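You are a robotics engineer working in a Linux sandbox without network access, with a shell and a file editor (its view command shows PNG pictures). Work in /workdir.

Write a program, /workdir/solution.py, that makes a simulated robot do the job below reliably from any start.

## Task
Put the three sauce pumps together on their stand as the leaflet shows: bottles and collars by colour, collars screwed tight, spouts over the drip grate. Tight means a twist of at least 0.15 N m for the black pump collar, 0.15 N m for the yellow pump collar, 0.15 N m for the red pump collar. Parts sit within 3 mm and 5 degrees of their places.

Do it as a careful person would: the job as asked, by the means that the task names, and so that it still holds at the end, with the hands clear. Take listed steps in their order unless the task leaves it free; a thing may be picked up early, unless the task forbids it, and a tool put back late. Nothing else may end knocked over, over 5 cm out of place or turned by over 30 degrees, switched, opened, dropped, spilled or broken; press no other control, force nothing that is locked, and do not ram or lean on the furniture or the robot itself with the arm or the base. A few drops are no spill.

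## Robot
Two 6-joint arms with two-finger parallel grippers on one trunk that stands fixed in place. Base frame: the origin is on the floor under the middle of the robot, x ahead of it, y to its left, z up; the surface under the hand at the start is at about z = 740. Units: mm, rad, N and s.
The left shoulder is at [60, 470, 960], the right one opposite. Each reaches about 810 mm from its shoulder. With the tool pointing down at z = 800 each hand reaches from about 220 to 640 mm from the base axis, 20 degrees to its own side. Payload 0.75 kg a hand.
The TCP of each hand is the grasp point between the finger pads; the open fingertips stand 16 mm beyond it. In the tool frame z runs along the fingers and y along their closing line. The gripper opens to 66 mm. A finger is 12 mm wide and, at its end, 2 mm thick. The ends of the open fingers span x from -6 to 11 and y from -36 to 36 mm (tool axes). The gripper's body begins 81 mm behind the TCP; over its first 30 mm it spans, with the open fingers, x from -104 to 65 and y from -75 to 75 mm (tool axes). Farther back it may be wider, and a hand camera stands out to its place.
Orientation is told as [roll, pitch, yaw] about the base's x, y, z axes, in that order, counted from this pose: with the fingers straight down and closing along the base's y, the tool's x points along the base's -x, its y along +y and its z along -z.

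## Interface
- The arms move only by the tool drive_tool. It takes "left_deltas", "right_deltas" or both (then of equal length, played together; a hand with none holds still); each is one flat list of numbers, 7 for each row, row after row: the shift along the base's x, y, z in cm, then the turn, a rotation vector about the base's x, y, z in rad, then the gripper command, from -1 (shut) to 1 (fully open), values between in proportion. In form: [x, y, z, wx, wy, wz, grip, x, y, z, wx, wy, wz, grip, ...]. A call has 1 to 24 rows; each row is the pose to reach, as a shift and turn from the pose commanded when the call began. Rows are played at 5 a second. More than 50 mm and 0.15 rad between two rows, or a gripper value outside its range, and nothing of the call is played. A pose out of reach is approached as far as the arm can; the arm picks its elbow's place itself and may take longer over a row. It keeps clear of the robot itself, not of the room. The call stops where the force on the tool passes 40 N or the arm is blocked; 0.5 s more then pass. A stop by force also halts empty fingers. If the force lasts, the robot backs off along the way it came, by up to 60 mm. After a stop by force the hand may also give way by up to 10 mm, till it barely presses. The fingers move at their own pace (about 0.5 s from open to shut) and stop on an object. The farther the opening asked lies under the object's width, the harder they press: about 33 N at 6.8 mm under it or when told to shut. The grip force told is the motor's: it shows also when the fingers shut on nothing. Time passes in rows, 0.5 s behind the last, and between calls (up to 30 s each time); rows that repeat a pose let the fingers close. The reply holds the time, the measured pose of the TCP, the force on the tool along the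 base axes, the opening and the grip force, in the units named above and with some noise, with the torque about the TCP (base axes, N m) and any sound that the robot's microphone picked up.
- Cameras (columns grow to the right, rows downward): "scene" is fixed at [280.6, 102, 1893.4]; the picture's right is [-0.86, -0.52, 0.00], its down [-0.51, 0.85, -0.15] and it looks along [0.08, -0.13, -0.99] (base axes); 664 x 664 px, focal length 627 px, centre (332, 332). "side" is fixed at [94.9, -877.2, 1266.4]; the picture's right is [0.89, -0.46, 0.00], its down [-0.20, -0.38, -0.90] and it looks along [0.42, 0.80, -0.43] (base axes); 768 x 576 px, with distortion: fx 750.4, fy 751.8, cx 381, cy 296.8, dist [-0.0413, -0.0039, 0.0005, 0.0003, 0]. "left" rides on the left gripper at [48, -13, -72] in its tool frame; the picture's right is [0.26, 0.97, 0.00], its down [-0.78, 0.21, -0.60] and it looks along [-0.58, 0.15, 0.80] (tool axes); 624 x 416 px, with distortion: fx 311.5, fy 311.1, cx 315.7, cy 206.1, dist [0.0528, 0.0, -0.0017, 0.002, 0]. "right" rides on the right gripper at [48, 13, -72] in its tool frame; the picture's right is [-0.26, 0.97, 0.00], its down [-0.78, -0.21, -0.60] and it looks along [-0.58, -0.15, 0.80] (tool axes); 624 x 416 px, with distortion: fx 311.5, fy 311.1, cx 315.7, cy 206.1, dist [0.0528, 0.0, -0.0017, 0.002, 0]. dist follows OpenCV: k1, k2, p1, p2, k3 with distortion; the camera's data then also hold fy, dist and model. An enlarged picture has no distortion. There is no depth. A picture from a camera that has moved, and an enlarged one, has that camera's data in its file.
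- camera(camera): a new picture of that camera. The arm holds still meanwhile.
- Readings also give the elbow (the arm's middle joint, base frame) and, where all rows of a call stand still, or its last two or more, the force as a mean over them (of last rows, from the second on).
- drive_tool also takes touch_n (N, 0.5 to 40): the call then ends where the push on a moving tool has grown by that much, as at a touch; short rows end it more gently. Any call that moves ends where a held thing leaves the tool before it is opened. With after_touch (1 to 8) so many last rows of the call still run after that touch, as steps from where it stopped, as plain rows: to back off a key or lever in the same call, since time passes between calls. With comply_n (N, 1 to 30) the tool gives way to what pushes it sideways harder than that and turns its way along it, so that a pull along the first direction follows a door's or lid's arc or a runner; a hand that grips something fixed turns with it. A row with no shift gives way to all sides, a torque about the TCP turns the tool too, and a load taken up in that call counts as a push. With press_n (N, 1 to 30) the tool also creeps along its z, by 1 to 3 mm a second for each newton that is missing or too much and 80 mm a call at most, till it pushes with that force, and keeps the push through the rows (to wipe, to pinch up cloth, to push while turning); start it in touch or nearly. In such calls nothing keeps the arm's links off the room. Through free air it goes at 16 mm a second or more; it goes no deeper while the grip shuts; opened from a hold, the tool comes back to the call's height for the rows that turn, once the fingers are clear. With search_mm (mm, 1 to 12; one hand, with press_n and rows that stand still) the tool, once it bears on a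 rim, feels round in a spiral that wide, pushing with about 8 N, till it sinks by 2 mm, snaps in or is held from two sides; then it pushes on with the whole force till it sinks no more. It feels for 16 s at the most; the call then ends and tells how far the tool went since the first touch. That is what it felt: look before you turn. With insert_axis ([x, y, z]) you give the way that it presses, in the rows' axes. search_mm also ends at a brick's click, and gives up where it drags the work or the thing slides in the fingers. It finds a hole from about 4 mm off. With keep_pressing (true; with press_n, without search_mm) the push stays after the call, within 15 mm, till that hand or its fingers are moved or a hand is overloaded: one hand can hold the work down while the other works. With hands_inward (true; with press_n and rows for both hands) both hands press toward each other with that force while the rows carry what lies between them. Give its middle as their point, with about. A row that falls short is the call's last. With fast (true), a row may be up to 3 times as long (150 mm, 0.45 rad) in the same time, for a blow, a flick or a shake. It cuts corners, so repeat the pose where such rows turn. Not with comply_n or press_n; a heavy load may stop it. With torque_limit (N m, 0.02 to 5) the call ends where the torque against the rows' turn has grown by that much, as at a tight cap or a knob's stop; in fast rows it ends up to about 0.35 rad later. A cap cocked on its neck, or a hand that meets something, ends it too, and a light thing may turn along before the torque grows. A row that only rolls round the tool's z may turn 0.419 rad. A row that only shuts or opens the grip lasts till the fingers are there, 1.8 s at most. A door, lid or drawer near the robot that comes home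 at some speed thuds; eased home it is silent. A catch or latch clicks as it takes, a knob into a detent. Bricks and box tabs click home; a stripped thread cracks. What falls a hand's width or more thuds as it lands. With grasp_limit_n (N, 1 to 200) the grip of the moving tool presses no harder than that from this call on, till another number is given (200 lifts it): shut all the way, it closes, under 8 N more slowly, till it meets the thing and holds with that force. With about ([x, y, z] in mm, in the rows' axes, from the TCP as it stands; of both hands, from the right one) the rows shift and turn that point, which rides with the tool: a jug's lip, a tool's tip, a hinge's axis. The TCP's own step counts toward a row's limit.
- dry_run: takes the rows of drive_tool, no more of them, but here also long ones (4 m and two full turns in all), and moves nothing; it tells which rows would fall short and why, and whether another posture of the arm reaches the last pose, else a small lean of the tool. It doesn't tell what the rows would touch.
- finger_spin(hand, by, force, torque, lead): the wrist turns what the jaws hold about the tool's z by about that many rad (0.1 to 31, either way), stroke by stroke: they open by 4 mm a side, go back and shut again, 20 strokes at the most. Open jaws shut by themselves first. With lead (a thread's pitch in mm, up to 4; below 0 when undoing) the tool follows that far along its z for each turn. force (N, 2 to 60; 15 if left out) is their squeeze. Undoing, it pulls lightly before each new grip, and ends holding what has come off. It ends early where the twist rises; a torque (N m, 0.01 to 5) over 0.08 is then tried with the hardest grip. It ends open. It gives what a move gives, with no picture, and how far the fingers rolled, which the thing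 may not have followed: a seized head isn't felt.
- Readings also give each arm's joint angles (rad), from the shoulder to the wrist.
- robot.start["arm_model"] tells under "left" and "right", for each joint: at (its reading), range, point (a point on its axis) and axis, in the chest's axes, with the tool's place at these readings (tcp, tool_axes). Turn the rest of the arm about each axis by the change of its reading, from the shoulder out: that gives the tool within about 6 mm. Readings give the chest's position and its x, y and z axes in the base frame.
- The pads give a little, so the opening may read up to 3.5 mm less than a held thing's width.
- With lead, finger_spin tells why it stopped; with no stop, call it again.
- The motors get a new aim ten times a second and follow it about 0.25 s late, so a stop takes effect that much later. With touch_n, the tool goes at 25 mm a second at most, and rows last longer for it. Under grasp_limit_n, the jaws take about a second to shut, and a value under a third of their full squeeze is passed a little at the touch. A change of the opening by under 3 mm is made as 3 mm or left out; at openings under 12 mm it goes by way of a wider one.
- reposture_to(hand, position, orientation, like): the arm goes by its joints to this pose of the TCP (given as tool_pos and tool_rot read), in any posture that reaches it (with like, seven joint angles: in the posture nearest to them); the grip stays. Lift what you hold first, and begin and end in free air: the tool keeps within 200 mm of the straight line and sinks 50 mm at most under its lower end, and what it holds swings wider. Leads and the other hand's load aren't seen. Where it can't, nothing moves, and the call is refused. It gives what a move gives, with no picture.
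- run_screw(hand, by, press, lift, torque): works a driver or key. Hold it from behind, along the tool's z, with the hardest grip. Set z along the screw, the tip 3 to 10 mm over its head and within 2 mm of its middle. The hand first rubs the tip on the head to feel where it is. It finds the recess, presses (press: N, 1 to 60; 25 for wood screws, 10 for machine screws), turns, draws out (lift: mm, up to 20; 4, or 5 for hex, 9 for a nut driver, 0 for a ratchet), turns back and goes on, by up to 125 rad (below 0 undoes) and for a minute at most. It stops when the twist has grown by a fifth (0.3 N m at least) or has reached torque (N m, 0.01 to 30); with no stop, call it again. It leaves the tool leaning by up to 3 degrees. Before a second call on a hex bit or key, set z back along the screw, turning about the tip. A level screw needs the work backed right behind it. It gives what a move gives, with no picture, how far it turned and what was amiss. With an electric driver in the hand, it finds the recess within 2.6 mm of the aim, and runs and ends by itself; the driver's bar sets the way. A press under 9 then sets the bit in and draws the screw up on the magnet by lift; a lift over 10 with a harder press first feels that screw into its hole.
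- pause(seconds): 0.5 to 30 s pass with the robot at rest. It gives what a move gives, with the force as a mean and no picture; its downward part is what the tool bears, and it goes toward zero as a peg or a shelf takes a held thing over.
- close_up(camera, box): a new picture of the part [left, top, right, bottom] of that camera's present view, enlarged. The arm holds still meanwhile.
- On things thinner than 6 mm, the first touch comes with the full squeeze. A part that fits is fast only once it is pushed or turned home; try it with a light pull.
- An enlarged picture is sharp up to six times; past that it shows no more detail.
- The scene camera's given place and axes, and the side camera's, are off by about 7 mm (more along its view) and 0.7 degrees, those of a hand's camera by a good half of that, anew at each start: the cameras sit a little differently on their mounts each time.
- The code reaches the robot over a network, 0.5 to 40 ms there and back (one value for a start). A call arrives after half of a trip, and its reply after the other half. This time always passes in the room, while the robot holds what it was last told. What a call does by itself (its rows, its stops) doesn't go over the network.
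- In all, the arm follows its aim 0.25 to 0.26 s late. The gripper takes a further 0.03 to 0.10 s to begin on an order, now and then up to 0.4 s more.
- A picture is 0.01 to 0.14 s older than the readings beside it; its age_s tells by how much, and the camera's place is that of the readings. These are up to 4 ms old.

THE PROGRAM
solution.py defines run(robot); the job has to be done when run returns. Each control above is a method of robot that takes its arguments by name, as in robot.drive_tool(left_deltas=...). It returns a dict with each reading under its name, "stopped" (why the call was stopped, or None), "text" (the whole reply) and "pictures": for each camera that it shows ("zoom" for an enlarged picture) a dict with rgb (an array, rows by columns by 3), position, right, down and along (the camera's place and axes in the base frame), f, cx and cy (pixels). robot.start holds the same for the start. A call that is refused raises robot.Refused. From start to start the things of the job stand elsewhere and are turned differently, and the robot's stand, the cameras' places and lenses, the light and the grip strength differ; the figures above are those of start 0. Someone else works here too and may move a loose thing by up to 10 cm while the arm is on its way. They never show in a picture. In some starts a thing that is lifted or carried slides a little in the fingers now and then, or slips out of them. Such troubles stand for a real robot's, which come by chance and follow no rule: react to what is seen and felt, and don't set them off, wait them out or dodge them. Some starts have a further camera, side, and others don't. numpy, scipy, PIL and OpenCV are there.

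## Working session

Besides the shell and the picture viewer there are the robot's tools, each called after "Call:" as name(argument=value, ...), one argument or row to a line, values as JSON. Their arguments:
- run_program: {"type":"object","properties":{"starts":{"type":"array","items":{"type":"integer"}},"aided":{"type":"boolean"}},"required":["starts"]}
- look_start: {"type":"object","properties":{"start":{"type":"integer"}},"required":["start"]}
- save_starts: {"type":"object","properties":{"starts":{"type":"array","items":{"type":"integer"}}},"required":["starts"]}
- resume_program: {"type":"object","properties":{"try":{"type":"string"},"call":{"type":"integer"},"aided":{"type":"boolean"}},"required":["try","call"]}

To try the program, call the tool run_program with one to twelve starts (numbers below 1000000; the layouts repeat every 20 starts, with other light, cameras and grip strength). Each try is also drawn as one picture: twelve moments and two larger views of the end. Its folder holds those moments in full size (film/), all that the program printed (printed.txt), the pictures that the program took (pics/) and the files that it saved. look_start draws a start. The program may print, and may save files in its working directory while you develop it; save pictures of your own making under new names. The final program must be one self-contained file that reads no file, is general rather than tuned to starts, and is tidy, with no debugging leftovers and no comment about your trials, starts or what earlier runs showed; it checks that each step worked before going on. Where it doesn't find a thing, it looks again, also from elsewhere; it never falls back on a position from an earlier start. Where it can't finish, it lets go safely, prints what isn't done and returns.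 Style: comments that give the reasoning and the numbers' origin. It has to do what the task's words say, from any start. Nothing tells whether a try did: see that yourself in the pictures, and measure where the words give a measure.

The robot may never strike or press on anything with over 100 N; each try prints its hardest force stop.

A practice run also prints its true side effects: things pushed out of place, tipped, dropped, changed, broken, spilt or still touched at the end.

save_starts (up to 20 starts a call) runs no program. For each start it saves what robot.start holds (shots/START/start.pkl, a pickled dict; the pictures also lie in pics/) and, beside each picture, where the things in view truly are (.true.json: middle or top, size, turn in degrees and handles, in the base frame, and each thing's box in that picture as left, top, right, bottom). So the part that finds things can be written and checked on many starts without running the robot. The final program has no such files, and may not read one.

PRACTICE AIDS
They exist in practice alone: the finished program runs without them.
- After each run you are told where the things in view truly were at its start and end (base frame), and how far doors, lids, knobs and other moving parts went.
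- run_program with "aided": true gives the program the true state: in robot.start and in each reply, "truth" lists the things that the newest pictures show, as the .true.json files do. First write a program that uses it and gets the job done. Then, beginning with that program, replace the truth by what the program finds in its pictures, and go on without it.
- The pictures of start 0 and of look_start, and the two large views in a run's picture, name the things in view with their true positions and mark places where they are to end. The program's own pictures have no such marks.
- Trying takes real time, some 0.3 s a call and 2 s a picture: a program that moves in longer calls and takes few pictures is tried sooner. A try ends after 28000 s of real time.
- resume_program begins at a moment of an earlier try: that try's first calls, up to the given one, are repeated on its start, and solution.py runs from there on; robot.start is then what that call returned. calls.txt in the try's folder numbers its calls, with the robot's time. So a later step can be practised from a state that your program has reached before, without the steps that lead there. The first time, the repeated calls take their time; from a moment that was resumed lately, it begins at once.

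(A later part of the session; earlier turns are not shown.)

```bash
cd /workdir; cat src/g_planning.py
```

```text
# ---------------------------------------------------------------------------
# Choosing grasps, viewpoints and ways that keep clear of everything
# ---------------------------------------------------------------------------

APPROACH = 45.0  # the straight way in to a grasp and out of it

# Ways to look at a point: the distance as a multiple of the best one, the angle from the vertical, the
# bearing and the camera's roll. The point is put 0.3 rad above the picture's middle, clear of the fingers.
VIEWS = np.array([(far, lean, rz(bearing) @ ry(-lean) @ -Z, pose(R=rz(bearing) @ ry(-lean) @ frame(-Z, -Y) @ rz(roll) @ rx(-0.3)))
                  for far, lean, bearing, roll
                  in itertools.product((1, 1.25, 1.6, 2.1), np.arange(0.1, 1.4, 0.16), np.arange(0, 6.2, 0.26), (-0.7, 0, 0.7))],
                 [("far", float), ("lean", float), ("sight", float, 3), ("camera", float, (4, 4))])


@dataclasses.dataclass
class Plan:
    arm: Arm
    thing: Thing
    entry: np.ndarray   # the tool's pose in the thing's frame as the fingers go in,
    grasp: np.ndarray   # and once they have closed
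    width: float
    opening: float      # on the way in
    target: np.ndarray  # the thing's pose at the end
    cost: float


def sample(costs, count):
    """The indices of so many of the finite costs: most of the cheapest, and ever fewer of the dearer."""
    order = np.argsort(costs)[:np.isfinite(costs).sum()]
    return order if len(order) <= count else order[np.unique(np.int_(np.linspace(0, 1, count) ** 2 * (len(order) - 1)))]


class Planner:
    def __init__(self, world, arms):
        self.world, self.arms = world, arms
        self.mishaps = 0  # in the present step

    def whim(self, *features):
        """After mishaps, a smooth random cost over the options, so that the next try goes otherwise."""
        chance, features = np.random.default_rng(self.mishaps), np.concatenate(features, -1)
        return 0.2 * min(self.mishaps, 4) * (1 + np.sin(features @ chance.normal(0, 2, features.shape[-1]) + chance.uniform(0, 2 * np.pi)))

    def other(self, arm):
        return next(a for a in self.arms.values() if a is not arm)

    def obstacles(self, *but):
        return [*self.world.shapes(*but), (TRUNK, np.eye(4))]

    def hand_fits(self, arm, tool, opening, obstacles, care=1.0):
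        """With full care the fingers come no nearer than 1 mm, and the rest of the arm, which nothing
        watches, no nearer than 8 mm. With half of it the fingers may graze."""
        forearm, near = links(arm.base, posture(arm.base, tool))[0], 3 * care - 2
        return (clearance(fingers(tool, opening), obstacles, near) >= near
                and clearance([(PALM, tool), (ARM_TUBE, forearm)], obstacles, 8 * care) >= 8 * care)

    def effort(self, arm, tools, widths, obstacles, lift=APPROACH, care=1.0):
        """What it costs to have the hand about these widths at these poses: strain, tilt, and a closing
        line that is not level. It is infinite where the hand does not fit, or the arm could not draw back and lift."""
        q = posture(arm.base, tools)
        cost = (strain(q, 0.16 * care - 0.04) + 0.5 * np.arccos(np.clip(-tools[..., 2, 2], -1, 1)) ** 2 + 3 * np.abs(tools[..., 2, 1])
                + self.whim(tools[..., :3, 2], tools[..., :3, 1] / 2))
        good = np.isfinite(cost)
        for others in backed(tools, APPROACH), shifted(tools, Z * lift):
            p = posture(arm.base, others[good])
            good[good] = workable(p, 0.16 * care - 0.08) & (np.abs(p - q[good]).max(-1) < 1.3 - 0.4 * care)
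        good[good] = may_fit(tools[good], np.broadcast_to(widths, good.shape)[good] + 4.5, obstacles, 3 * care - 2)
        return np.where(good, cost, np.inf)

    def opening_for(self, arm, thing, T, tool, grasp, width, spread, care):
        """The widest opening at which the hand gets in to a thing that lies at T; None if there is none,
        or if the closing fingers, or the thing as they turn it, would meet something else."""
        around, own = self.obstacles(thing), [(thing.kind.body, T)]
        lying = clearance([(thing.shape, T)], around, 0)
        if self.hand_fits(arm, tool, width, around, care) and clearance([(thing.shape, tool @ inverse(grasp))], around, 0) > lying - 2:
            for spare in 10, 7, 1.5 + 3 * care:
                opening = min(spread + 2 * spare, OPEN)
                if all(self.hand_fits(arm, backed(tool, back), opening, around + own, care) for back in (0, 12, 28, APPROACH)):
                    return opening
        return None

    def room_at(self, arm, thing, target, grasp, width, care):
        """Whether the hand can set the thing down there, open and draw back."""
        around, tool = self.obstacles(thing), target @ grasp
        return all(self.hand_fits(arm, T, min(width + (4.5 if thing.kind in LONG else 8), OPEN), around, care)
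                   for T in (tool, backed(tool, 20), backed(tool, APPROACH), shifted(tool, Z * APPROACH)))

    def ways_in(self, kind, T, daring):
        """Grasps of a thing that lies at T: the tool's poses on the way in, and in the thing's frame once the
        fingers have closed, the width then and the spread before, and the costs. Daring adds the odd grips,
        and draws random variants: pointed between the steps, up to 3 mm off the middle of the pads, and up
        to 60 degrees askew, so that the closing fingers (14 mm wide) turn the thing."""
        grasps, widths, costs = kind.grasps(daring > 0)
        if not daring:
            return T @ grasps, grasps, widths, widths, costs
        chance = np.random.default_rng([self.mishaps, daring])
        some = chance.integers(len(grasps), size=min(60 * len(grasps), 60000))
        lean, aside, twist = chance.uniform(-1, 1, (3, len(some))) * [[0.09], [3], [rad(60)]]
        twist *= chance.random(len(some)) < 0.6
        grasps = backed(grasps[some], -12)
        grasps[:, :3, :3] = grasps[:, :3, :3] @ Rotation.from_rotvec(np.outer(lean, Y)).as_matrix()
        grasps = shifted(grasps, grasps[:, :3, 0] * aside[:, None])
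        tools = T @ grasps
        tools[:, :3, :3] = Rotation.from_rotvec(np.outer(twist, Z)).as_matrix() @ tools[:, :3, :3]
        spreads = (widths[some] + 14 * np.abs(np.sin(twist))) / np.cos(twist)
        costs = np.where(spreads < OPEN - 8, costs[some] + 2 * np.abs(twist) + np.abs(aside) / 6, np.inf)
        return backed(tools, 12), backed(grasps, 12), widths[some], spreads, costs

    def plan(self, thing, targets, lift=APPROACH, extra=0.0, start=None, daring=0):
        """The cheapest way to take a thing and bring it to one of these poses from lift above; extra
        is a cost for each of them. None if there is no way. Daring 2 also halves the margins."""
        start, around, care = thing.T if start is None else start, self.obstacles(thing), 0.5 if daring > 1 else 1.0
        tools, grasps, widths, spreads, own = self.ways_in(thing.kind, start, daring)
        options, extra = [], np.broadcast_to(extra, len(targets))
        targets, extra = targets[np.isfinite(extra)], extra[np.isfinite(extra)]
        for arm in self.arms.values():
            picks = self.effort(arm, tools, spreads, around, care=care) + own + self.whim(grasps[:, :3, 3] / 30)
            chosen = sample(picks, 150000 // (len(targets) + 1))
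            costs = picks[chosen, None] + self.effort(arm, targets @ grasps[chosen, None], widths[chosen, None], around, lift) + extra
            options += [(row[k], arm, g, k) for g, row in zip(chosen, costs) for k in np.argsort(row)[:6] if row[k] < np.inf]
        openings, best, checks = {}, None, 0
        for cost, arm, g, k in sorted(options, key=lambda option: option[0]):
            if (best and cost > best.cost) or checks > (150 if best else 600):
                break
            if (arm, g) not in openings:
                openings[arm, g] = self.opening_for(arm, thing, start, tools[g], grasps[g], widths[g], spreads[g], care)
                checks += 1
            if (opening := openings[arm, g]) is None:
                continue
            cost += 0.12 * (min(spreads[g] + 20, OPEN) - opening)
            if not best or cost < best.cost:
                checks += 1
                if self.room_at(arm, thing, targets[k], grasps[g], widths[g], 1.0):
                    best = Plan(arm, thing, inverse(start) @ tools[g], grasps[g], widths[g], opening, targets[k], cost)
        return best

    def best_target(self, arm, targets, lift, extra=0.0):
        """Which of these poses the hand best brings its load to as it is held; None if it can to none."""
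        for care in 1.0, 0.5:
            costs = self.effort(arm, targets @ arm.grasp, arm.width, self.obstacles(arm.load), lift, care) + extra
            for k in sample(costs, 200):
                if self.room_at(arm, arm.load, targets[k], arm.grasp, arm.width, care):
                    return targets[k]
        return None

    def stops(self, thing, rests, keep_out=()):
        """Poses in which a thing can be left on the table or the plain board, and their costs: it needs 20 mm of
        room all round and is best off with 45, and near is better than far. Room is read off a map with cells of 5 mm."""
        world = self.world
        corner, size = world.front @ pose([*BARE[0], 0]), np.ptp(BARE, axis=0)
        free = np.pad(np.ones(np.int_(size / 5) - 2, np.uint8), 1)
        for shape, T in [*world.shapes(thing), *keep_out]:
            for hull in shape.hulls:
                outline = cv2.convexHull(np.int32(apply(inverse(corner) @ T, hull.points)[:, 1::-1] / 5).copy())
                cv2.drawContours(free, [outline], 0, 0, 1 if shape is BOARD.shape else cv2.FILLED)
        places = apply(corner, block(np.arange(0, size[0], 25), np.arange(0, size[1], 25), [2]))
        places = places[world.in_sight(places)]
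        if world.board.T is not None:
            places[:, 2] += 8 * (BOARD.shape.distance(apply(inverse(world.board.T), places)) < 0)
        lies = np.array([levelled(thing.kind, T) for up in rests for T in resting(thing.kind, up, (0, 0), rad(10 if thing.shape.radius > 100 else 20), True)])
        poses = np.concatenate([shifted(lies, place - Z * TABLE) for place in places])
        local = inverse(corner) @ poses
        points = thing.shape.skin[::len(thing.shape.skin) // 60] @ local[:, :2, :3].transpose(0, 2, 1) + local[:, None, :2, 3]
        i, j = np.clip(np.int_(points / 5), 0, np.subtract(free.shape, 1)).T
        room = 5 * cv2.distanceTransform(free, cv2.DIST_L2, 3)[i, j].min(0)
        costs = np.where(room < 20, np.inf, np.maximum(45 - room, 0) / 25 + norm(poses[:, :3, 3] - thing.middle, axis=1) / 1000)
        # Those that both hands can reach are few, and get a sample of their own.
        shared = np.all([norm((poses[:, :3, 3] - arm.base)[:, :2], axis=1) < 680 for arm in self.arms.values()], 0)
        ranks = costs + self.whim(poses[:, :2, 3] / 100)
        chosen = np.union1d(sample(ranks, 900), sample(np.where(shared, ranks, np.inf), 900))
        if not len(chosen):
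            raise Trouble(f"there is no room to set the {thing.name} down")
        return poses[chosen], costs[chosen]

    def plan_by_table(self, thing, targets, lift, keep_out=()):
        """A way to set a thing down on the table so that it can then be brought to one of the targets,
        with as little daring as it takes. Failing that, or with no targets, so that it is easy to take."""
        kind, around = thing.kind, self.obstacles(thing)
        stops, costs = self.stops(thing, kind.rests[:kind.flat], keep_out)
        grasps, widths, own = kind.grasps()
        easy, onward = np.full((2, len(stops)), np.inf)
        for arm in self.arms.values():
            ends = own if targets is None else own + self.effort(arm, targets @ grasps[:, None], widths[:, None], around, lift).min(1)
            for least, bases in (easy, own), (onward, ends):
                some = sample(bases, 200)
                picks = self.effort(arm, shifted(stops, Z * -2)[:, None] @ grasps[some], widths[some], around) + bases[some]
                np.minimum(least, picks.min(1, initial=np.inf), out=least)
        for daring in range(3):
            for _ in range(5):
                plan = self.plan(thing, stops, extra=costs + onward, daring=daring)
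                if plan is None:
                    break
                if targets is None or self.plan(thing, targets, lift, start=shifted(plan.target, Z * -2)):
                    return plan
                onward[np.abs((stops - plan.target) * [50, 50, 50, 1]).max((1, 2)) < 40] = np.inf
        # A thing that is upside down is best laid on its side, from where it can be stood up.
        plans = (self.plan(thing, stops, extra=costs + easy - stops[:, 2, 2], daring=daring) for daring in range(3))
        return next(filter(None, plans), None)

    def hindrance(self, thing, keep_out):
        """The nearest loose part without which a hand could take a thing."""
        others = [part for part in self.world.parts if part is not thing and part.T is not None and not part.fitted]
        for other in sorted(others, key=lambda part: norm(part.middle - thing.middle) - part.shape.radius)[:3]:
            with supposing(other, None):
                helps = self.plan_by_table(thing, None, 0, keep_out)
            if helps and self.plan_by_table(other, None, 0, keep_out):
                return other
        raise Trouble(f"no hand can take the {thing.name} as it lies")

    def viewpoint(self, arm, marks, distance, slant, across=None, unlike=(), but=None, steep=False):
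        """A posture from which the hand's camera sees most of these points, and its cost: from about
        this distance and angle from the vertical, and 45 degrees or more from the directions unlike.
        With across it is at right angles to that direction if it can be, and beside the other arm.
        A steep one is within 25 degrees of the vertical."""
        point, other = marks.mean(0), self.other(arm).body()
        loads, beside = [a.load for a in self.arms.values()], other * (across is not None)
        obstacles, screens = self.obstacles(*loads), self.world.shapes(*loads, but) + other[:4]
        far, lean, sights = VIEWS["far"], VIEWS["lean"], VIEWS["sight"]
        tools = shifted(VIEWS["camera"], point - sights * distance * far[:, None]) @ inverse(arm.mount)
        q = posture(arm.base, tools)
        costs = strain(q) + 1.5 * far + 1.5 * np.abs(lean - slant) + 0.25 * np.abs(q - arm.q).max(1) + self.whim(sights)
        costs += sum(17 * np.maximum(sights @ direction - 0.7, 0) for direction in unlike)
        costs[steep & (lean > rad(25))] = np.inf
        if across is not None:
            costs += 2.5 * (sights @ across) ** 2
        best = None, np.inf
        for k in np.argsort(np.nan_to_num(costs, nan=np.inf))[:700]:
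            if not costs[k] < best[1]:
                break
            cost = costs[k] + 5 * hidden(marks, (tools[k] @ arm.mount)[:3, 3], screens).mean()
            if cost < best[1] and clearance(arm.body(q[k]), obstacles, 25) >= 25 and clearance(arm.body(q[k]), beside, 60) >= 60:
                best = q[k], cost
        return best

    def route(self, arm, q, obstacles):
        """Corners of a clear way to a posture: straight if it can be, else lifted by the shoulder,
        else folded in between. It keeps 20 mm from everything, or failing that, as much as it can."""
        ends, tight = [arm.q, q], []
        margins = [clearance(arm.body(end), obstacles, 20) for end in ends]
        for rank, (level, fold) in enumerate([*itertools.product((0, 800, 860, 920, 980), [0]), *itertools.product((0, 860, 980), (0.5, 1))]):
            lows = [min(lowest(shape, T) for shape, T in arm.body(end)[1:]) for end in ends]
            first, last = (end - np.eye(6)[1] * min(max(level - low, 0) / norm(forward(0, end)[:2, 3]), 0.8) for end, low in zip(ends, lows))
            corners = [first, *[end + fold * (parked(arm.hand) - end) * [0, 1, 1, 0, 0, 0] for end in (first, last) if fold], last, q]
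            path = along([arm.q, *corners])
            way = np.cumsum(norm(np.diff([forward(0, p)[:3, 3] for p in path], axis=0, prepend=[forward(0, arm.q)[:3, 3]]), axis=1))
            # Near its ends the way cannot be wider than they are.
            needed = np.minimum(20, np.minimum(margins[0] + 0.2 * way, margins[1] + 0.2 * (way[-1] - way)) - 2)
            gaps = np.array([clearance(arm.body(p), obstacles, least) for p, least in zip(path, needed)])
            if np.all(gaps >= needed):
                return corners
            if gaps.min() > min(*margins, 8) - 4:
                tight.append(((needed - gaps).sum() + rank, corners))
        return min(tight, key=lambda option: option[0])[1] if tight else None

    def travel(self, arm, q):
        """Go to a posture, after parking the other arm if it is in the way."""
        other = self.other(arm)
        corners = self.route(arm, q, self.obstacles(arm.load))
        if corners is None:
            raise NoWay(f"no clear way for the {arm.hand} arm")
        if any(clearance(arm.body(p), other.body(), 35, 0) < 35 for p in along([arm.q, *corners])):
            if other.load:
                corners = self.route(arm, q, self.obstacles(arm.load, other.load) + other.body())
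            else:
                self.park(other)
        if corners is None:
            raise NoWay(f"no way for the {arm.hand} arm past the other")
        arm.make_sure()
        arm.follow(corners)

    def park(self, *arms):
        """Where no way is clear by the model, the arm is lifted first."""
        moves = {}
        for arm in arms:
            if np.abs(arm.q - parked(arm.hand)).max() > 0.1:
                corners = self.route(arm, parked(arm.hand), self.obstacles(arm.load) + self.other(arm).body())
                moves[arm] = corners or [arm.q - np.eye(6)[1] * 0.4, parked(arm.hand)]
        if moves:
            follow_together(moves)


def along(corners):
    """Joint vectors between these corners, so close that no part of the hand moves more than 25 mm."""
    reach = np.array([650, 650, 500, 220, 220, 120])
    return [q for a, b in zip(corners, corners[1:]) for q in np.linspace(a, b, 2 + int(norm((b - a) * reach) / 25))[1:]]
```

```bash
cd /workdir; cat src/h_handling.py
```

```text
# ---------------------------------------------------------------------------
# Finding, taking and setting down loose things
# ---------------------------------------------------------------------------

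def note(*words):
    pass


def show(name, pictures, shapes):
    pass


def checkpoint(job, name, **extra):
    pass


SPIN_REACH = 580.0  # from the shoulder's axis; the kinematics give 595 mm for a hand straight over a neck
ELBOW_ROOM = Shape([lathe((-1, 90), (1, 90))])


def untwisted(kind, T, like):
    """A round thing's pose, with the turn about its axis taken from another."""
    return T if kind.symmetry else pose(T[:3, 3], frame(T[:3, 2], like[:3, 0]))


class Handler:
    def __init__(self, robot):
        self.robot = robot
        self.arms = {hand: Arm(robot, hand) for hand in SIDE}
        self.scene = SceneCamera(robot)
        self.world = self.planner = None

    def prepare(self):
        follow_together({arm: [parked(hand)] for hand, arm in self.arms.items()})
        calibration = Calibration(self.scene, self.arms)
        calibration.run()
        self.world = World(self.scene, calibration.leaflet())
        self.planner = Planner(self.world, self.arms)
        follow_together({arm: [parked(hand)] for hand, arm in self.arms.items()})

    def take_stock(self):
        """Find everything. The leaflet leaves the hands' heights open by a few mm; the stand's block settles them."""
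        self.survey()
        for arm in self.arms.values():
            self.look_at(self.world.stand, [arm])
            arm.base_at_stand = arm.base

    def survey(self):
        self.planner.park(*self.arms.values())
        self.world.survey(self.scene.tiles(*EVERYWHERE), [arm.load for arm in self.arms.values()])
        note("survey", " ".join(f"{t.name}:{'-' if t.T is None else round(float(t.score), 2)}" for t in self.world.things[1:] if not t.fitted))

    def look_around(self, thing):
        """Seek a thing that the scene camera does not show with the hands' cameras, field by field."""
        world, kind = self.world, thing.kind
        fields = [np.array([x, y, TABLE]) for x in (320, 520, 720) for y in range(-500, 600, 200)]
        for field in sorted(fields, key=lambda field: norm(field[:2] - thing.zone.mean(0))):
            arm = self.arms["left" if field[1] > 0 else "right"]
            q, _ = self.planner.viewpoint(arm, field + block((-70, 70), (-70, 70), [10]), 280, 0.3)
            if q is not None:
                self.planner.travel(arm, q)
                views = [from_above([picture], field[:2] - 230, field[:2] + 230, scale) for picture in [arm.picture(field, 140)] for scale in (2.0, 1.0)]
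                world.find(views, [thing], field[:2] + [[-110], [110]], [*kind.rests, *kind.odd_rests], 0.33)
                note("look around", field, thing.T is not None and (thing.middle, thing.score))
                if thing.T is not None:
                    thing.score = 0.0
                    return
        world.doubted.clear()
        raise Trouble(f"no {thing.name} is in sight")

    def in_the_way(self, looker, *but):
        """All that may hide something from this hand's camera, except its own fingers."""
        loads = [arm.load for arm in self.arms.values()]
        held = [(arm.load.shape, arm.carried) for arm in self.arms.values() if arm.load and arm.load not in but]
        return self.world.shapes(*loads, *but) + held + self.planner.other(looker).body()[:4]

    def registered(self, looker, hosts, mouth, point, half):
        """A picture, moved along with the arm that took it so that the hosts are where it shows
        them; None if it does not show them. The cameras point up to a degree off; that turn is
        kept for the next picture from nearly the same posture."""
        picture = looker.picture(point, half)
        q, R = looker.aim
        moved = min(np.abs(looker.q - q).max() / 0.3, 1) ** 0.5
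        picture.move(turn_about(mouth, R if moved < 1 else np.eye(3)))
        for host in hosts:
            shape, others, first = host.kind.landmark, self.in_the_way(looker, host), host is hosts[0]
            if first:
                T = fit(shape, host.T, [picture], freedom(0.5 + 2.5 * moved, 0.002 + 0.01 * moved), others)
            else:
                T = polish(shape, host.T, [picture], freedom([0.5, 0.5, 0.2], 0.0005), others, (1.0, 0.7, 0.5, 0.4))
            score, M = picture.agreement(shape, T, others), host.T @ inverse(T)
            note("  register", looker.hand, host.name, round(score, 2), apply(M, mouth) - mouth, rotvec(M[:3, :3]) * 57)
            if first and score < 0.25:
                show("unregistered", [picture], [(shape, T)])
                return None
            if score >= 0.25:
                picture.move(M)
                looker.base = looker.base + apply(M, mouth) - mouth
        looker.base_at_stand = looker.base
        looker.aim = looker.q, picture.T[:3, :3] @ (looker.tool @ looker.mount)[:3, :3].T
        return picture

    def miss(self, thing):
        self.world.doubted.append((thing.kind, thing.middle))
        thing.lose()
        raise Trouble(f"the {thing.name} is not where it was seen")

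    def look_at(self, thing, arms):
        """Find how a loose thing lies by close pictures from two sides, or three if these leave doubt
        (for the stand, which lies flat, one does), all taken by the hand that has the best first view."""
        world, planner, shape = self.world, self.planner, thing.kind.landmark
        middle, pictures, score = world.low_middle(thing), [], 0.0
        marks = apply(thing.T, shape.core[:12]) + middle - thing.middle
        # What lies on a fitted bottle or on the stand is measured against that.
        hosts = [host for host in (*[world.fitted(BOTTLE, pump) for pump in POCKETS], world.stand)
                 if host and host is not thing and clearance([(shape, thing.T)], [(host.shape, host.T)], 5, 0) < 5][:1]
        for slant in 0.55, 0.7, 0.2:
            sights = [unit(middle - picture.eye) for picture in pictures]
            q, _, arm = min([(*planner.viewpoint(arm, marks, 130 + shape.radius, slant, unlike=sights, but=thing), arm) for arm in arms],
                            key=lambda view: view[1])
            if q is None:
                raise Trouble(f"no hand can get a close look at the {thing.name}")
            planner.travel(arm, q)
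            registered = hosts and self.registered(arm, hosts, middle, middle, max(shape.radius + 25, 65))
            pictures.append(registered or arm.picture(middle, shape.radius + 25))
            arms, others = [arm], world.shapes(thing) + planner.other(arm).body()
            if thing is world.stand:
                score, T = matched(STAND, thing.T, pictures, freedom([4, 4, 3], [0.003, 0.003, 0.03]), others)
            elif len(pictures) > 1:
                score, T = world.identify(thing, pictures, others)
            if score > 0.33:
                break
        note("look", thing.name, arm.hand, len(pictures), round(score, 2), apply(T, shape.middle), T[:3, 2], gap(thing.T, T) * [1, 1, 1, 57, 57, 57])
        show("look", pictures, [(shape, T)])
        if score < 0.2:
            self.miss(thing)
        # The hand's frame is tied to the scene camera's here, so that what lies around is where the hand
        # expects it. Of a difference in height, more than half comes from the depth in the close views.
        off, thing.score = world.tie(thing, T) if thing.score else (np.zeros(3), 0.0)
        own = off * [1, 1, 1 if thing is world.stand else 0.4]
        note("  tie", off, round(thing.score, 2), arm.base - SHOULDER[arm.hand])
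        if thing.score > 0.25 and norm(off) < 6.5 and norm(arm.base + own - SHOULDER[arm.hand]) < 10:
            arm.base, T = arm.base + own, shifted(T, off)
            for picture in pictures:
                picture.move(pose(own))
        else:
            thing.score = 0.0
        if thing is not world.stand:
            thing.T, thing.guesses = levelled(thing.kind, T), [T]
        return pictures

    def recheck(self, arm, thing, earlier):
        """A last look, from where the hand goes in: there it errs as it will at the grasp. The
        earlier pictures, if they are this hand's, add the depth."""
        kind, earlier = thing.kind, [picture for picture in earlier if picture.hand == arm.hand]
        picture = arm.picture(thing.middle, kind.shape.radius + 18)
        others = self.world.shapes(thing) + self.planner.other(arm).body()
        spread = looseness(kind, thing.T, [2, 2, 1.5] if earlier else [4, 4, 2], 1.0)
        score, T = matched(kind, thing.T, [picture], spread, others)
        if kind in LONG:
            score = min(score, picture.agreement(kind.token, T, others))
        note("recheck", thing.name, round(score, 2), gap(thing.T, T) * [1, 1, 1, 57, 57, 57])
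        show("recheck", [picture], [(kind.landmark, T)])
        if score < 0.18:
            self.miss(thing)
        T = polish(kind.landmark, T, [picture, *earlier], spread, others, doubt=1.0)
        note("  both", gap(thing.T, T) * [1, 1, 1, 57, 57, 57])
        thing.T = untwisted(kind, T, thing.T)

    def take(self, plan, pictures):
        arm, thing = plan.arm, plan.thing
        tool = thing.T @ plan.entry
        note("take", thing.name, arm.hand, "cost", round(plan.cost, 2), "tool", tool[:3, 3], tool[:3, 2], "grasp", plan.grasp[:3, 3], plan.opening, round(norm(gap(plan.entry, plan.grasp)[3:]), 2))
        arm.opening = plan.opening
        self.planner.travel(arm, posture(arm.base, backed(tool, APPROACH)))
        self.recheck(arm, thing, pictures)
        tool = thing.T @ plan.entry
        arm.straight(backed(tool, 14), pace=0.4)
        left = arm.close_in(tool, TIP, tool[:3, 2], stride=3)
        note("  miss", round(left, 1), gap(arm.tool, tool))
        if left > 4:
            self.draw_back(arm)
            thing.lose()
            raise Trouble(f"the fingers are held back {left:.0f} mm before the {thing.name}")
        if left > 0.7:  # fingertips that bear on something would drag as they close
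            arm.nudge(np.r_[-(arm.pressing @ tool[:3, 2] + 1) * tool[:3, 2], 0, 0, 0])
        arm.grip(0)
        note("  width", arm.width, "of", plan.width)
        thing.score = 0.0
        # The pads give by 1 to 3.5 mm.
        if not max(plan.width - 3.6, EMPTY) < arm.width < plan.width + 2.5:
            thing.lose()
            raise Trouble(f"the fingers shut to {arm.width} mm on the {thing.name}, not to {plan.width}")
        # Closing has drawn the thing into the middle between the fingers.
        off = inverse(tool) @ arm.tool
        arm.load, arm.grasp, arm.held = thing, plan.grasp @ shifted(off, -Y * off[1, 3]), arm.width

    def lift(self, arm):
        """Straight up, till what the hand holds is clear of what it lay in."""
        around = self.world.shapes(arm.load)
        height = next((h for h in APPROACH + 10 * np.arange(10)
                       if clearance([(arm.load.shape, shifted(arm.carried, Z * h))], around, 6) >= 6), APPROACH)
        if path := arm.line(shifted(arm.tool, Z * height)):
            arm.follow(path, pace=0.4)
        else:
            arm.rise(height)

    def let_go(self, arm, sweep=False):
        """Open as wide as there is room, so that no finger drags the thing along, and draw back. In a sweep
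        the thing, loose between the fingers, is first pushed to both sides, and drops off a rim that it rests on."""
        thing, width = arm.load, arm.width
        arm.relax()
        thing.loose_at(arm.carried)
        arm.load = None
        if sweep:
            arm.grip(min(width + 6, OPEN), grasp_limit_n=200)
            arm.wiggle(np.outer([3, 6, 6, 3, 0, -3, -6, -6, -3, 0, 0], unit(arm.tool[:3, 1] * [1, 1, 0])))
        for opening in np.minimum(width + np.array([20, 15, 10]), OPEN):
            if all(self.planner.hand_fits(arm, backed(arm.tool, back), opening, self.world.shapes(thing)) for back in (0, 20, APPROACH)):
                break
        arm.grip(opening, grasp_limit_n=200)
        self.draw_back(arm)

    def draw_back(self, arm):
        if path := arm.line(backed(arm.tool, APPROACH)) or arm.line(backed(arm.tool, 20)):
            arm.follow(path, pace=0.4)

    def set_down(self, arm, target):
        """It may roll or tip over once it is let go, so it is found anew."""
        part = arm.load
        self.planner.travel(arm, posture(arm.base, shifted(target, Z * APPROACH) @ arm.grasp))
        arm.straight(shifted(target, Z * 10) @ arm.grasp, pace=0.4)
        arm.close_in(shifted(target, Z * -4) @ arm.grasp, stride=3, touch=6)
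        self.let_go(arm)
        part.lose()
        self.survey()

    def put_aside(self, arm):
        """Set the load down on the table: flat if the hand can, else as it is held."""
        part = arm.load
        part.T = arm.carried
        for rests in part.kind.rests[:part.kind.flat], [part.T[2, :3]]:
            stops, costs = self.planner.stops(part, rests)
            target = self.planner.best_target(arm, stops, APPROACH, costs)
            if target is not None:
                return self.set_down(arm, target)
        raise Trouble(f"the {part.name} cannot be set down as it is held")

    def regrasp(self, part, targets=None, lift=0, keep_out=(), pictures=None):
        """Lay a part down elsewhere; or first, the one that is in the hand's way."""
        pictures = pictures or self.look_at(part, self.arms.values())
        plan = self.planner.plan_by_table(part, targets, lift, keep_out)
        if plan is None:
            other = self.planner.hindrance(part, keep_out)
            note("hindrance", other.name)
            pictures = self.look_at(other, self.arms.values())
            plan = self.planner.plan_by_table(other, None, 0, [*keep_out, (ELBOW_ROOM, pose(part.middle))])
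        if plan is None:
            raise Trouble(f"the {part.name} is hemmed in")
        self.take(plan, pictures)
        self.lift(plan.arm)
        self.set_down(plan.arm, plan.target)

    # -- the stand -----------------------------------------------------------

    def reach_to_necks(self, T):
        necks = apply(T, [(*at, 0) for at in POCKETS.values()])
        return np.min([norm((necks - arm.base)[:, :2], axis=1) for arm in self.arms.values()], 0).max()

    def corridor(self, T):
        start = self.world.stand.T
        return [(STAND.shape, nudged(start, gap(start, T) * share)) for share in np.linspace(0.2, 1, 5)]

    def left_reaches(self, T, tilt):
        """Whether the hand on whose side the gutter and the grate lie reaches their place at this tilt or less."""
        grasps = GUTTER.grasps()[0]
        tools = T @ pose([0, GUTTER_Y, PLATE]) @ grasps[grasps[:, 2, 2] < -np.cos(tilt)]
        return workable(posture(self.arms["left"].base, tools), 0.12).any()

    def stand_place(self, final):
        """Where to draw the stand, and the parts that lie in its way; None if it can stay. In its final
        place each neck must come under a hand that points straight down, for only so can a collar be spun.
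        Before that it matters more that the left hand can put the gutter in. The nearer, the less
        turned and the easier to reach, the better."""
        world, here, places = self.world, self.world.stand.T, []
        too_far, one_handed = (np.inf, 0) if final else (2.5, 6)
        options = [((too_far if self.reach_to_necks(here) > SPIN_REACH else 0) + one_handed * (not self.left_reaches(here, 0.55)), None, [])]
        if options[0][0] == 0:
            return None, []
        for dx, dy, turn in itertools.product(np.arange(0, -250, -10), np.arange(-150, 151, 10), np.arange(-0.3, 0.31, 0.1)):
            T = nudged(here, [dx, dy, 0, 0, 0, turn])
            reach, overhang = self.reach_to_necks(T), -apply(inverse(world.front) @ T, STAND.shape.corners)[:, 0].min()
            cost = too_far + 0.5 if reach > SPIN_REACH - 8 else max(reach - 555, 0) / 25
            if cost < np.inf and overhang < 40:
                cost += np.hypot(dx, dy) / 100 + 3 * abs(turn) + max(overhang, 0) / 10 + (one_handed + 1) * (not self.left_reaches(T, 0.4))
                places.append((cost, T))
        # A part is to be passed at 12 mm; or if it is nearer already, at a little more than now.
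        rooms = {part: 2 + clearance([(part.shape, part.T)], [(STAND.shape, here)], 10, 0)
                 for part in world.parts if part.T is not None and not part.fitted}
        for cost, T in sorted(places, key=lambda place: place[0]):
            if len(options) < 60 and clearance([(STAND.shape, shifted(T, Z))], world.shapes(world.stand, *world.parts), 8, 0) >= 8:
                blockers = [part for part, room in rooms.items() if clearance([(part.shape, part.T)], self.corridor(T), room, 0) < room]
                options.append((cost + 1.5 * len(blockers) + self.planner.whim(T[:2, 3] / 40), T, blockers))
        cost, T, blockers = min(options, key=lambda option: option[0])
        if cost == np.inf:
            raise Trouble("there is no room for the stand within the hands' reach")
        return T, blockers

    def place_stand(self, final):
        for _ in range(12):
            T, blockers = self.stand_place(final)
            if T is None:
                return
            note("stand to", T[:3, 3], gap(self.world.stand.T, T), self.reach_to_necks(T), [b.name for b in blockers])
            if blockers:
                self.regrasp(blockers[self.planner.mishaps % len(blockers)], keep_out=self.corridor(T))
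            else:
                self.draw_stand(T)
        raise Trouble("the stand does not come near enough")

    def draw_stand(self, T):
        """The stand is too heavy to lift, but slides when it is drawn by a wall between its pockets.
        A hand that has to lie flat to reach it may bring it only part of the way."""
        stand, shares = self.world.stand, np.array([1, 0.75, 0.5, 0.3])
        legs = np.array([nudged(stand.T, gap(stand.T, T) * share) for share in shares])
        plan = self.planner.plan(stand, legs, extra=2 * (shares < 1) + 2 * (1 - shares))
        if plan is None:
            raise Trouble("no hand can draw the stand nearer")
        arm = plan.arm
        self.take(plan, self.look_at(stand, [arm]))
        goal = pose([*plan.target[:2, 3], arm.carried[2, 3]], plan.target[:3, :3]) @ arm.grasp
        arm.straight(goal, pace=0.3)
        for _ in range(3):  # the soft arm stays behind its command by what it takes to draw the stand
            if norm(gap(arm.tool, goal)[:2]) > 4:
                arm.nudge(gap(arm.tool, goal) * [1, 1, 0, 0, 0, 0.5], rows=3)
        note("  drawn", gap(arm.tool, goal))
        self.let_go(arm)
        stand.lose()
        self.survey()
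        note("stand at", stand.T[:3, 3], heading(stand.T[:3, 0]), self.reach_to_necks(stand.T))
```

```bash
cd /workdir; cat src/i_fitting.py
```

```text
# ---------------------------------------------------------------------------
# Fitting the parts. The clearances are about half a millimetre, so the held
# part and its opening are seen together by both hands' cameras, from two sides.
# ---------------------------------------------------------------------------

def seated(kind, T, seat):
    """Whether a pose is the seat, as far as pictures tell. Whatever rests on a rim instead stands
    higher by its mouth, 4 mm or more. A collar need only lie on its neck, to be screwed down."""
    foot = kind.shape.corners[kind.shape.corners[:, 2] < 3]
    rise = (apply(T, foot) - apply(seat, foot))[:, 2].max()
    aside = norm((apply(T, Z * kind.mouth) - apply(seat, Z * kind.mouth))[:2])
    note("  seated", round(rise, 1), round(aside, 1))
    return aside < 4.5 and -5 < rise < {GUTTER: 3.4, GRATE: 3.4, BARREL: 5, COLLAR: THREAD + 11, HEAD: 7}.get(kind, 4)


class Fitter(Handler):
    def hosts(self, kind, pump):
        """What a part goes into; the first is the easier to see."""
        world = self.world
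        below = {GUTTER: [], GRATE: [GUTTER], BOTTLE: [], BARREL: [BOTTLE], SPRING: [BOTTLE, BARREL],
                 COLLAR: [BOTTLE], HEAD: [BOTTLE, COLLAR]}[kind]
        return [world.stand] * (BOTTLE not in below) + [world.fitted(k, pump) for k in below]

    def targets(self, kind, pump):
        """The highest poses in which the part may be let go."""
        poses = shifted(self.world.seat(kind, pump) @ kind.turns(free=kind is HEAD), Z * (kind.mouth - kind.entry))
        if kind is HEAD:
            heads = [(part.shape, part.T) for part in self.world.parts if part.fitted and part.kind is HEAD]
            poses = poses[[clearance([(kind.shape, shifted(T, Z * -10))], heads, 8) >= 8 for T in poses]]
        return poses

    def pictures_of(self, part, lookers, hosts, mouth, point, half):
        """Registered pictures by these arms, each given with the posture to look from (None: as it stands)."""
        pictures = {}
        for looker, q in sorted(lookers, key=lambda view: view[1] is not None and norm(view[0].q - view[1])):
            with contextlib.suppress(NoWay):
                if q is not None and np.abs(looker.q - q).max() > 0.1:
                    self.planner.travel(looker, q)
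                if picture := self.registered(looker, hosts, mouth, point, half):
                    pictures[picture] = looker
        if not pictures:
            raise Trouble(f"the {hosts[0].name} is not where it was")
        for picture, looker in pictures.items():
            # The gutter's shape is solid, and would hide the grate that lies in it.
            picture.blockers += self.in_the_way(looker, part, *hosts[1:] * (part.kind is GRATE))
        return list(pictures)

    def locate(self, part, pictures, *tries):
        """The part's pose, and how well it fits the picture that shows it best. A try is a guess, and the
        shift and swing (mm) that it is sought within; they are made in turn, till one fits well."""
        kind, fits = part.kind, []
        for guess, shift, swing in tries:
            T = untwisted(kind, fit(kind.landmark, guess, pictures, looseness(kind, guess, shift, swing)), guess)
            scores = np.array([[picture.agreement(shape, T) for picture in pictures] for shape in (kind.landmark, kind.token)])
            fits.append((T, scores.max(1).min()))
            note("  locate", part.name, scores.ravel(), gap(guess, T) * [1, 1, 1, 57, 57, 57])
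            if fits[-1][1] > 0.38:
                break
        show("locate", pictures, [(kind.landmark, max(fits, key=lambda f: f[1])[0])])
        return max(fits, key=lambda f: f[1])

    def sight(self, arm, lookers, hosts, seat, slack):
        """Find how the held part stands to the opening that it goes into. If it is not where
        it should be, it may have slid in the fingers, and is sought farther."""
        part = arm.load
        mouth, middle = seat[:3, 3] + Z * part.kind.mouth, apply(arm.carried, part.shape.middle)
        half = max(norm(middle - mouth) / 2 + part.shape.radius * 0.8 + 10, 45) * (1.5 if part.kind is BOTTLE else 1)
        pictures = self.pictures_of(part, lookers, hosts, mouth, (mouth + middle) / 2, half)
        T, score = self.locate(part, pictures, *[(arm.carried, mm, min(mm, part.shape.radius * tilt))
                                                 for mm, tilt in ((slack, 0.12), (4, 0.15), (7, 0.3))])
        if score < 0.25:
            raise Trouble(f"the {part.name} is not in the fingers as it was")
        arm.grasp = inverse(T) @ arm.tool
        note("sight", part.name, "to seat", gap(T, seat) * [1, 1, 1, 57, 57, 57])

    def lookers_for(self, arm, hosts, mouth, marks, distance):
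        """Two views of these points, as near to a right angle as can be. The holding hand's own is
        one, if it shows the hosts; under a hand that lies level it does not."""
        observer = self.planner.other(arm)
        lookers, eye = [(arm, None)] * bool(self.registered(arm, hosts, mouth, mouth, 70)), (arm.tool @ arm.mount)[:3, 3]
        for _ in range(2 - len(lookers)):
            q, cost = self.planner.viewpoint(observer, marks, distance, 1.1, unit((mouth - eye) * [1, 1, 0]))
            note("observer", cost)
            if q is not None:
                lookers.append((observer, q))
                eye = (forward(observer.base, q) @ observer.mount)[:3, 3]
        return lookers

    def insert(self, arm, pump):
        world, planner, part = self.world, self.planner, arm.load
        kind, hosts = part.kind, self.hosts(part.kind, pump)
        for each in self.arms.values():
            each.base = each.base_at_stand
        targets = self.targets(kind, pump)
        turns = np.array([angle(T[:3, 0], world.stand.T[:3, 0]) for T in targets])
        target = planner.best_target(arm, targets, kind.entry + 20, 0.2 * turns * (kind is HEAD))
        if target is None:
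            raise Trouble(f"the {part.name} cannot be put in as it is held")
        if target[2, 2] < 0:  # a spring's ends are alike, so the lower one is called its foot
            flip = pose(2 * part.shape.middle, rx(np.pi))
            target, arm.grasp = target @ flip, flip @ arm.grasp
        seat = shifted(target, Z * (kind.entry - kind.mouth))
        over = shifted(seat, Z * kind.mouth)
        planner.travel(arm, posture(arm.base, shifted(over, Z * 20) @ arm.grasp))
        foot = part.shape.corners[part.shape.corners[:, 2] < 3][::3]
        marks = np.vstack([apply(shifted(over, Z * up), foot) for up in (2, 10)])
        lookers = self.lookers_for(arm, hosts, over[:3, 3], marks, 170 + part.shape.radius / 2)
        checkpoint(self, "above", arm=arm.hand, pump=pump, seat=seat, lookers=[(a.hand, q) for a, q in lookers], foot=foot)
        self.put_in(arm, lookers, pump, seat, foot)

    def put_in(self, arm, lookers, pump, seat, foot):
        """Look, close in and go down; a part that lands on the rim is lifted, and it starts over."""
        world, planner, part = self.world, self.planner, arm.load
        kind, hosts = part.kind, self.hosts(part.kind, pump)
        over = shifted(seat, Z * kind.mouth)

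        def lower(goal, **options):
            return arm.close_in(goal @ arm.grasp, apply(inverse(arm.grasp), foot.mean(0)), **options)

        def sunk():
            self.sight(arm, lookers, hosts, seat, 1.5)
            note("  depth", round(kind.mouth - (apply(arm.carried, foot) - apply(seat, foot))[:, 2].mean(), 1))
            return kind.mouth - (apply(arm.carried, foot) - apply(seat, foot))[:, 2].mean()

        for attempt in range(8):
            self.sight(arm, lookers, hosts, seat, 3 if attempt == 0 else 2)
            miss = gap(arm.carried, shifted(over, Z * 21))
            if norm(miss[:3]) > 5 or norm(miss[3:]) > 0.08:
                arm.straight(shifted(over, Z * 21) @ arm.grasp, pace=0.4)
            lower(shifted(over, Z * (16 if kind in LONG else 12)), stride=4)
            self.sight(arm, lookers, hosts, seat, 1.2)
            if kind in LONG:
                self.hook_in(arm, seat)
                break
            # It is let go as low as the fingers can come.
            height = next((h for h in np.arange((THREAD - 1.5) * (kind is COLLAR), kind.mouth - kind.entry) if planner.hand_fits(
                arm, shifted(seat, Z * h) @ arm.grasp, min(arm.width + 8, OPEN), world.shapes(part))), kind.mouth - kind.entry)
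            goal = shifted(seat, Z * height)
            TRACE.clear()
            left = lower(goal, stride=5 if kind is BARREL else 2, touch=kind.mouth - height + 2)
            note("  down", round(left, 1), [(*(t[:3] + Z * (height - kind.mouth)).round(1).tolist(), round(float(t[-1]))) for t in TRACE])
            if kind is COLLAR:
                # On the neck's rim it has 6.5 mm left to go, on the thread 1.5.
                for turn in 0, 0.5, -0.5, 0, 1, -1:
                    if left > 4.6:
                        self.rub(arm, rz(turn) @ -world.stand.T[:3, 1])
                        left = lower(goal, stride=1.5, touch=10)
                        note("  rub", round(left, 1), arm.pressing)
                if left <= 4.6:
                    break
            depth = sunk()
            if 3 < depth < kind.entry - 1.7:  # it is past the rim, and only rubs on the walls
                lower(goal, stride=2)
                depth = sunk()
            if depth > kind.entry - 1.7:
                break
            arm.straight(shifted(arm.tool, Z * (22 + max(depth, 0))), pace=0.4)
        else:
            raise Trouble(f"the {part.name} does not go in")
        checkpoint(self, "in", arm=arm.hand, pump=pump, seat=seat, lookers=[(a.hand, q) for a, q in lookers], foot=foot)
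        self.let_go(arm, sweep=kind in LONG)
        self.check(part, lookers, pump, seat)

    def rub(self, arm, way):
        """A collar goes over the barrel's flange easily, but mostly lands on the rim of the neck. It is pushed
        one way, which centres it on the flange, and drops on the way back; the bottle's top gives by 4 mm each time.
        That leaves the barrel at the front of its play, where it lets the head's stem lean least toward the spout."""
        arm.relax()
        arm.wiggle(np.outer([0, 2.5, 5, 7.5, 7.5, 5, 2.5, 0, -2, -4, -6, -6, -3, 0, 0], way) - 3 * Z)

    def hook_in(self, arm, seat):
        """A long part's place is seen well across it but poorly along it. So the end that the
        camera sees goes in first, 4 mm short, and is slid against the end of the opening. A light
        grip lets the part swivel when that end lands, so that it does not bend the wrist aside."""
        kind = arm.load.kind
        ahead = -seat[:3, 0] * np.sign(seat[:3, 0] @ arm.tool[:3, 0])
        tilted = shifted(turn_about(seat[:3, 3], rotation(np.cross(Z, ahead) * (kind.mouth + 1.5) / kind.shape.half[0])) @ seat, -4 * ahead)
        arm.close_in(shifted(tilted, Z * (2 * kind.mouth + 3)) @ arm.grasp, stride=1.5)
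        note("  hook", gap(arm.carried, tilted) * [1, 1, 1, 57, 57, 57])
        arm.grip(0, grasp_limit_n=5)
        arm.close_in(shifted(tilted, Z * kind.mouth) @ arm.grasp, stride=2, touch=kind.mouth)
        arm.close_in(shifted(tilted, Z * kind.mouth + 9 * ahead) @ arm.grasp, way=ahead, stride=2, touch=3)
        note("  slid", gap(arm.carried, seat) * [1, 1, 1, 57, 57, 57], arm.width)

    def check(self, part, lookers, pump, seat):
        """Look whether a part that has been let go is in its seat, or still up where it was."""
        kind, top = part.kind, apply(seat, part.shape.middle) + Z * part.shape.half[2] * 0.6
        pictures = self.pictures_of(part, lookers, self.hosts(kind, pump), top, top, max(part.shape.radius + 10, 45))
        guesses = [shifted(seat, Z * THREAD * (kind is COLLAR))] * (kind is not SPRING) + [part.T]
        T, score = self.locate(part, pictures, *[(guess, [1.5, 1.5, 4], min(3, part.shape.radius * 0.13)) for guess in guesses])
        note("check", part.name, round(score, 2), gap(seat, T) * [1, 1, 1, 57, 57, 57])
        # A spring that is down shows from above only.
        if kind is SPRING and (T[2, 3] < seat[2, 3] + 15 or min(picture.agreement(kind.token, T) for picture in pictures) < 0.25):
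            T, score = seat, float(self.spring_shows(pump))
        if score < 0.25:
            part.lose()
            raise Trouble(f"the {part.name} has not stayed where it was put")
        part.loose_at(T)
        if not self.accept(part, pump, seat):
            if kind is GRATE and self.planner.mishaps % 3 == 2:  # then it may be the gutter that is not down
                gutter = self.world.fitted(GUTTER)
                gutter.loose_at(gutter.T)
            raise Trouble(f"the {part.name} is not down in its place")

    def accept(self, part, pump, seat):
        """Book a part as fitted, if it is in its seat."""
        if seated(part.kind, part.T, seat):
            part.fitted, part.pump, part.done = True, pump, part.kind not in (COLLAR, HEAD)
            if part.done:
                part.T = min(seat @ part.kind.turns(), key=lambda T: norm(gap(T, part.T)[3:]))
        return part.fitted

    def spring_shows(self, pump):
        """Whether there are coils in a barrel's bore, which is otherwise smooth. They begin 11 mm down,
        so it takes a steep look."""
        hosts = self.hosts(SPRING, pump)
        mouth = apply(hosts[-1].T, Z * 93)
        marks = mouth + ring(3, 6)[::4]
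        q, _, arm = min([(*self.planner.viewpoint(arm, marks, 130, 0, steep=True), arm) for arm in self.arms.values()], key=lambda view: view[1])
        if q is None:
            raise Trouble(f"no hand can look into the barrel of the {pump} pump")
        self.planner.travel(arm, q)
        picture = self.registered(arm, hosts, mouth, mouth, 45) or arm.picture(mouth, 45)
        stripes = picture.at(picture.striped(mouth), mouth + lathe(*[(0, r) for r in np.arange(0.5, 4, 0.5)]))
        note("  coils", pump, round(angle(picture.eye - mouth, Z), 2), np.percentile(stripes, [25, 50, 75]))
        show("bore", [picture], [(FLANGE, hosts[-1].T)])
        return np.median(stripes) > 0.5

    def fetch(self, kind, pump):
        """Take the handiest part for this place; one that no hand can bring there as it lies is laid down otherwise."""
        world, planner = self.world, self.planner
        parts = [part for part in world.parts if part.kind is kind and not part.fitted and part.colour in (None, pump)]
        seat, lost = world.seat(kind, pump), [part for part in parts if part.T is None]
        note("  empty", kind is SPRING and self.spring_shows(pump))
        if kind is SPRING and planner.mishaps and lost and self.spring_shows(pump):  # it has gone in unseen
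            lost[0].loose_at(seat)
            return self.accept(lost[0], pump, seat)
        if lost == parts:
            self.look_around(parts[0])
        parts = [part for part in parts if part.T is not None]
        # One that has stuck on its way in is in the way of any other.
        parts = [part for part in parts if norm((part.T - seat)[:2, 3]) < 20] or parts
        targets, lift = self.targets(kind, pump), kind.entry + 20
        # Where none can be brought as it lies, they get their turns, the nearest first.
        parts.sort(key=lambda part: min(norm(part.middle - arm.base) for arm in self.arms.values()))
        parts = list(np.roll(parts, -planner.mishaps))
        plans = [planner.plan(part, targets, lift) for part in parts]
        note("plans", [p and (p.arm.hand, round(float(p.cost), 2)) for p in plans])
        part, plan = min(zip(parts, plans), key=lambda pair: pair[1].cost if pair[1] else np.inf)
        pictures = self.look_at(part, [plan.arm] if plan else self.arms.values())
        # A long part with one end up looks nearly right, so it does not get a second verdict at once.
        if norm((part.T - seat)[:2, 3]) < 20 and (kind not in LONG or planner.mishaps > 3) and self.accept(part, pump, seat):
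            return
        if plan := planner.plan(part, targets, lift):
            self.take(plan, pictures)
            self.lift(plan.arm)
        else:
            self.regrasp(part, targets, lift, pictures=pictures)
```

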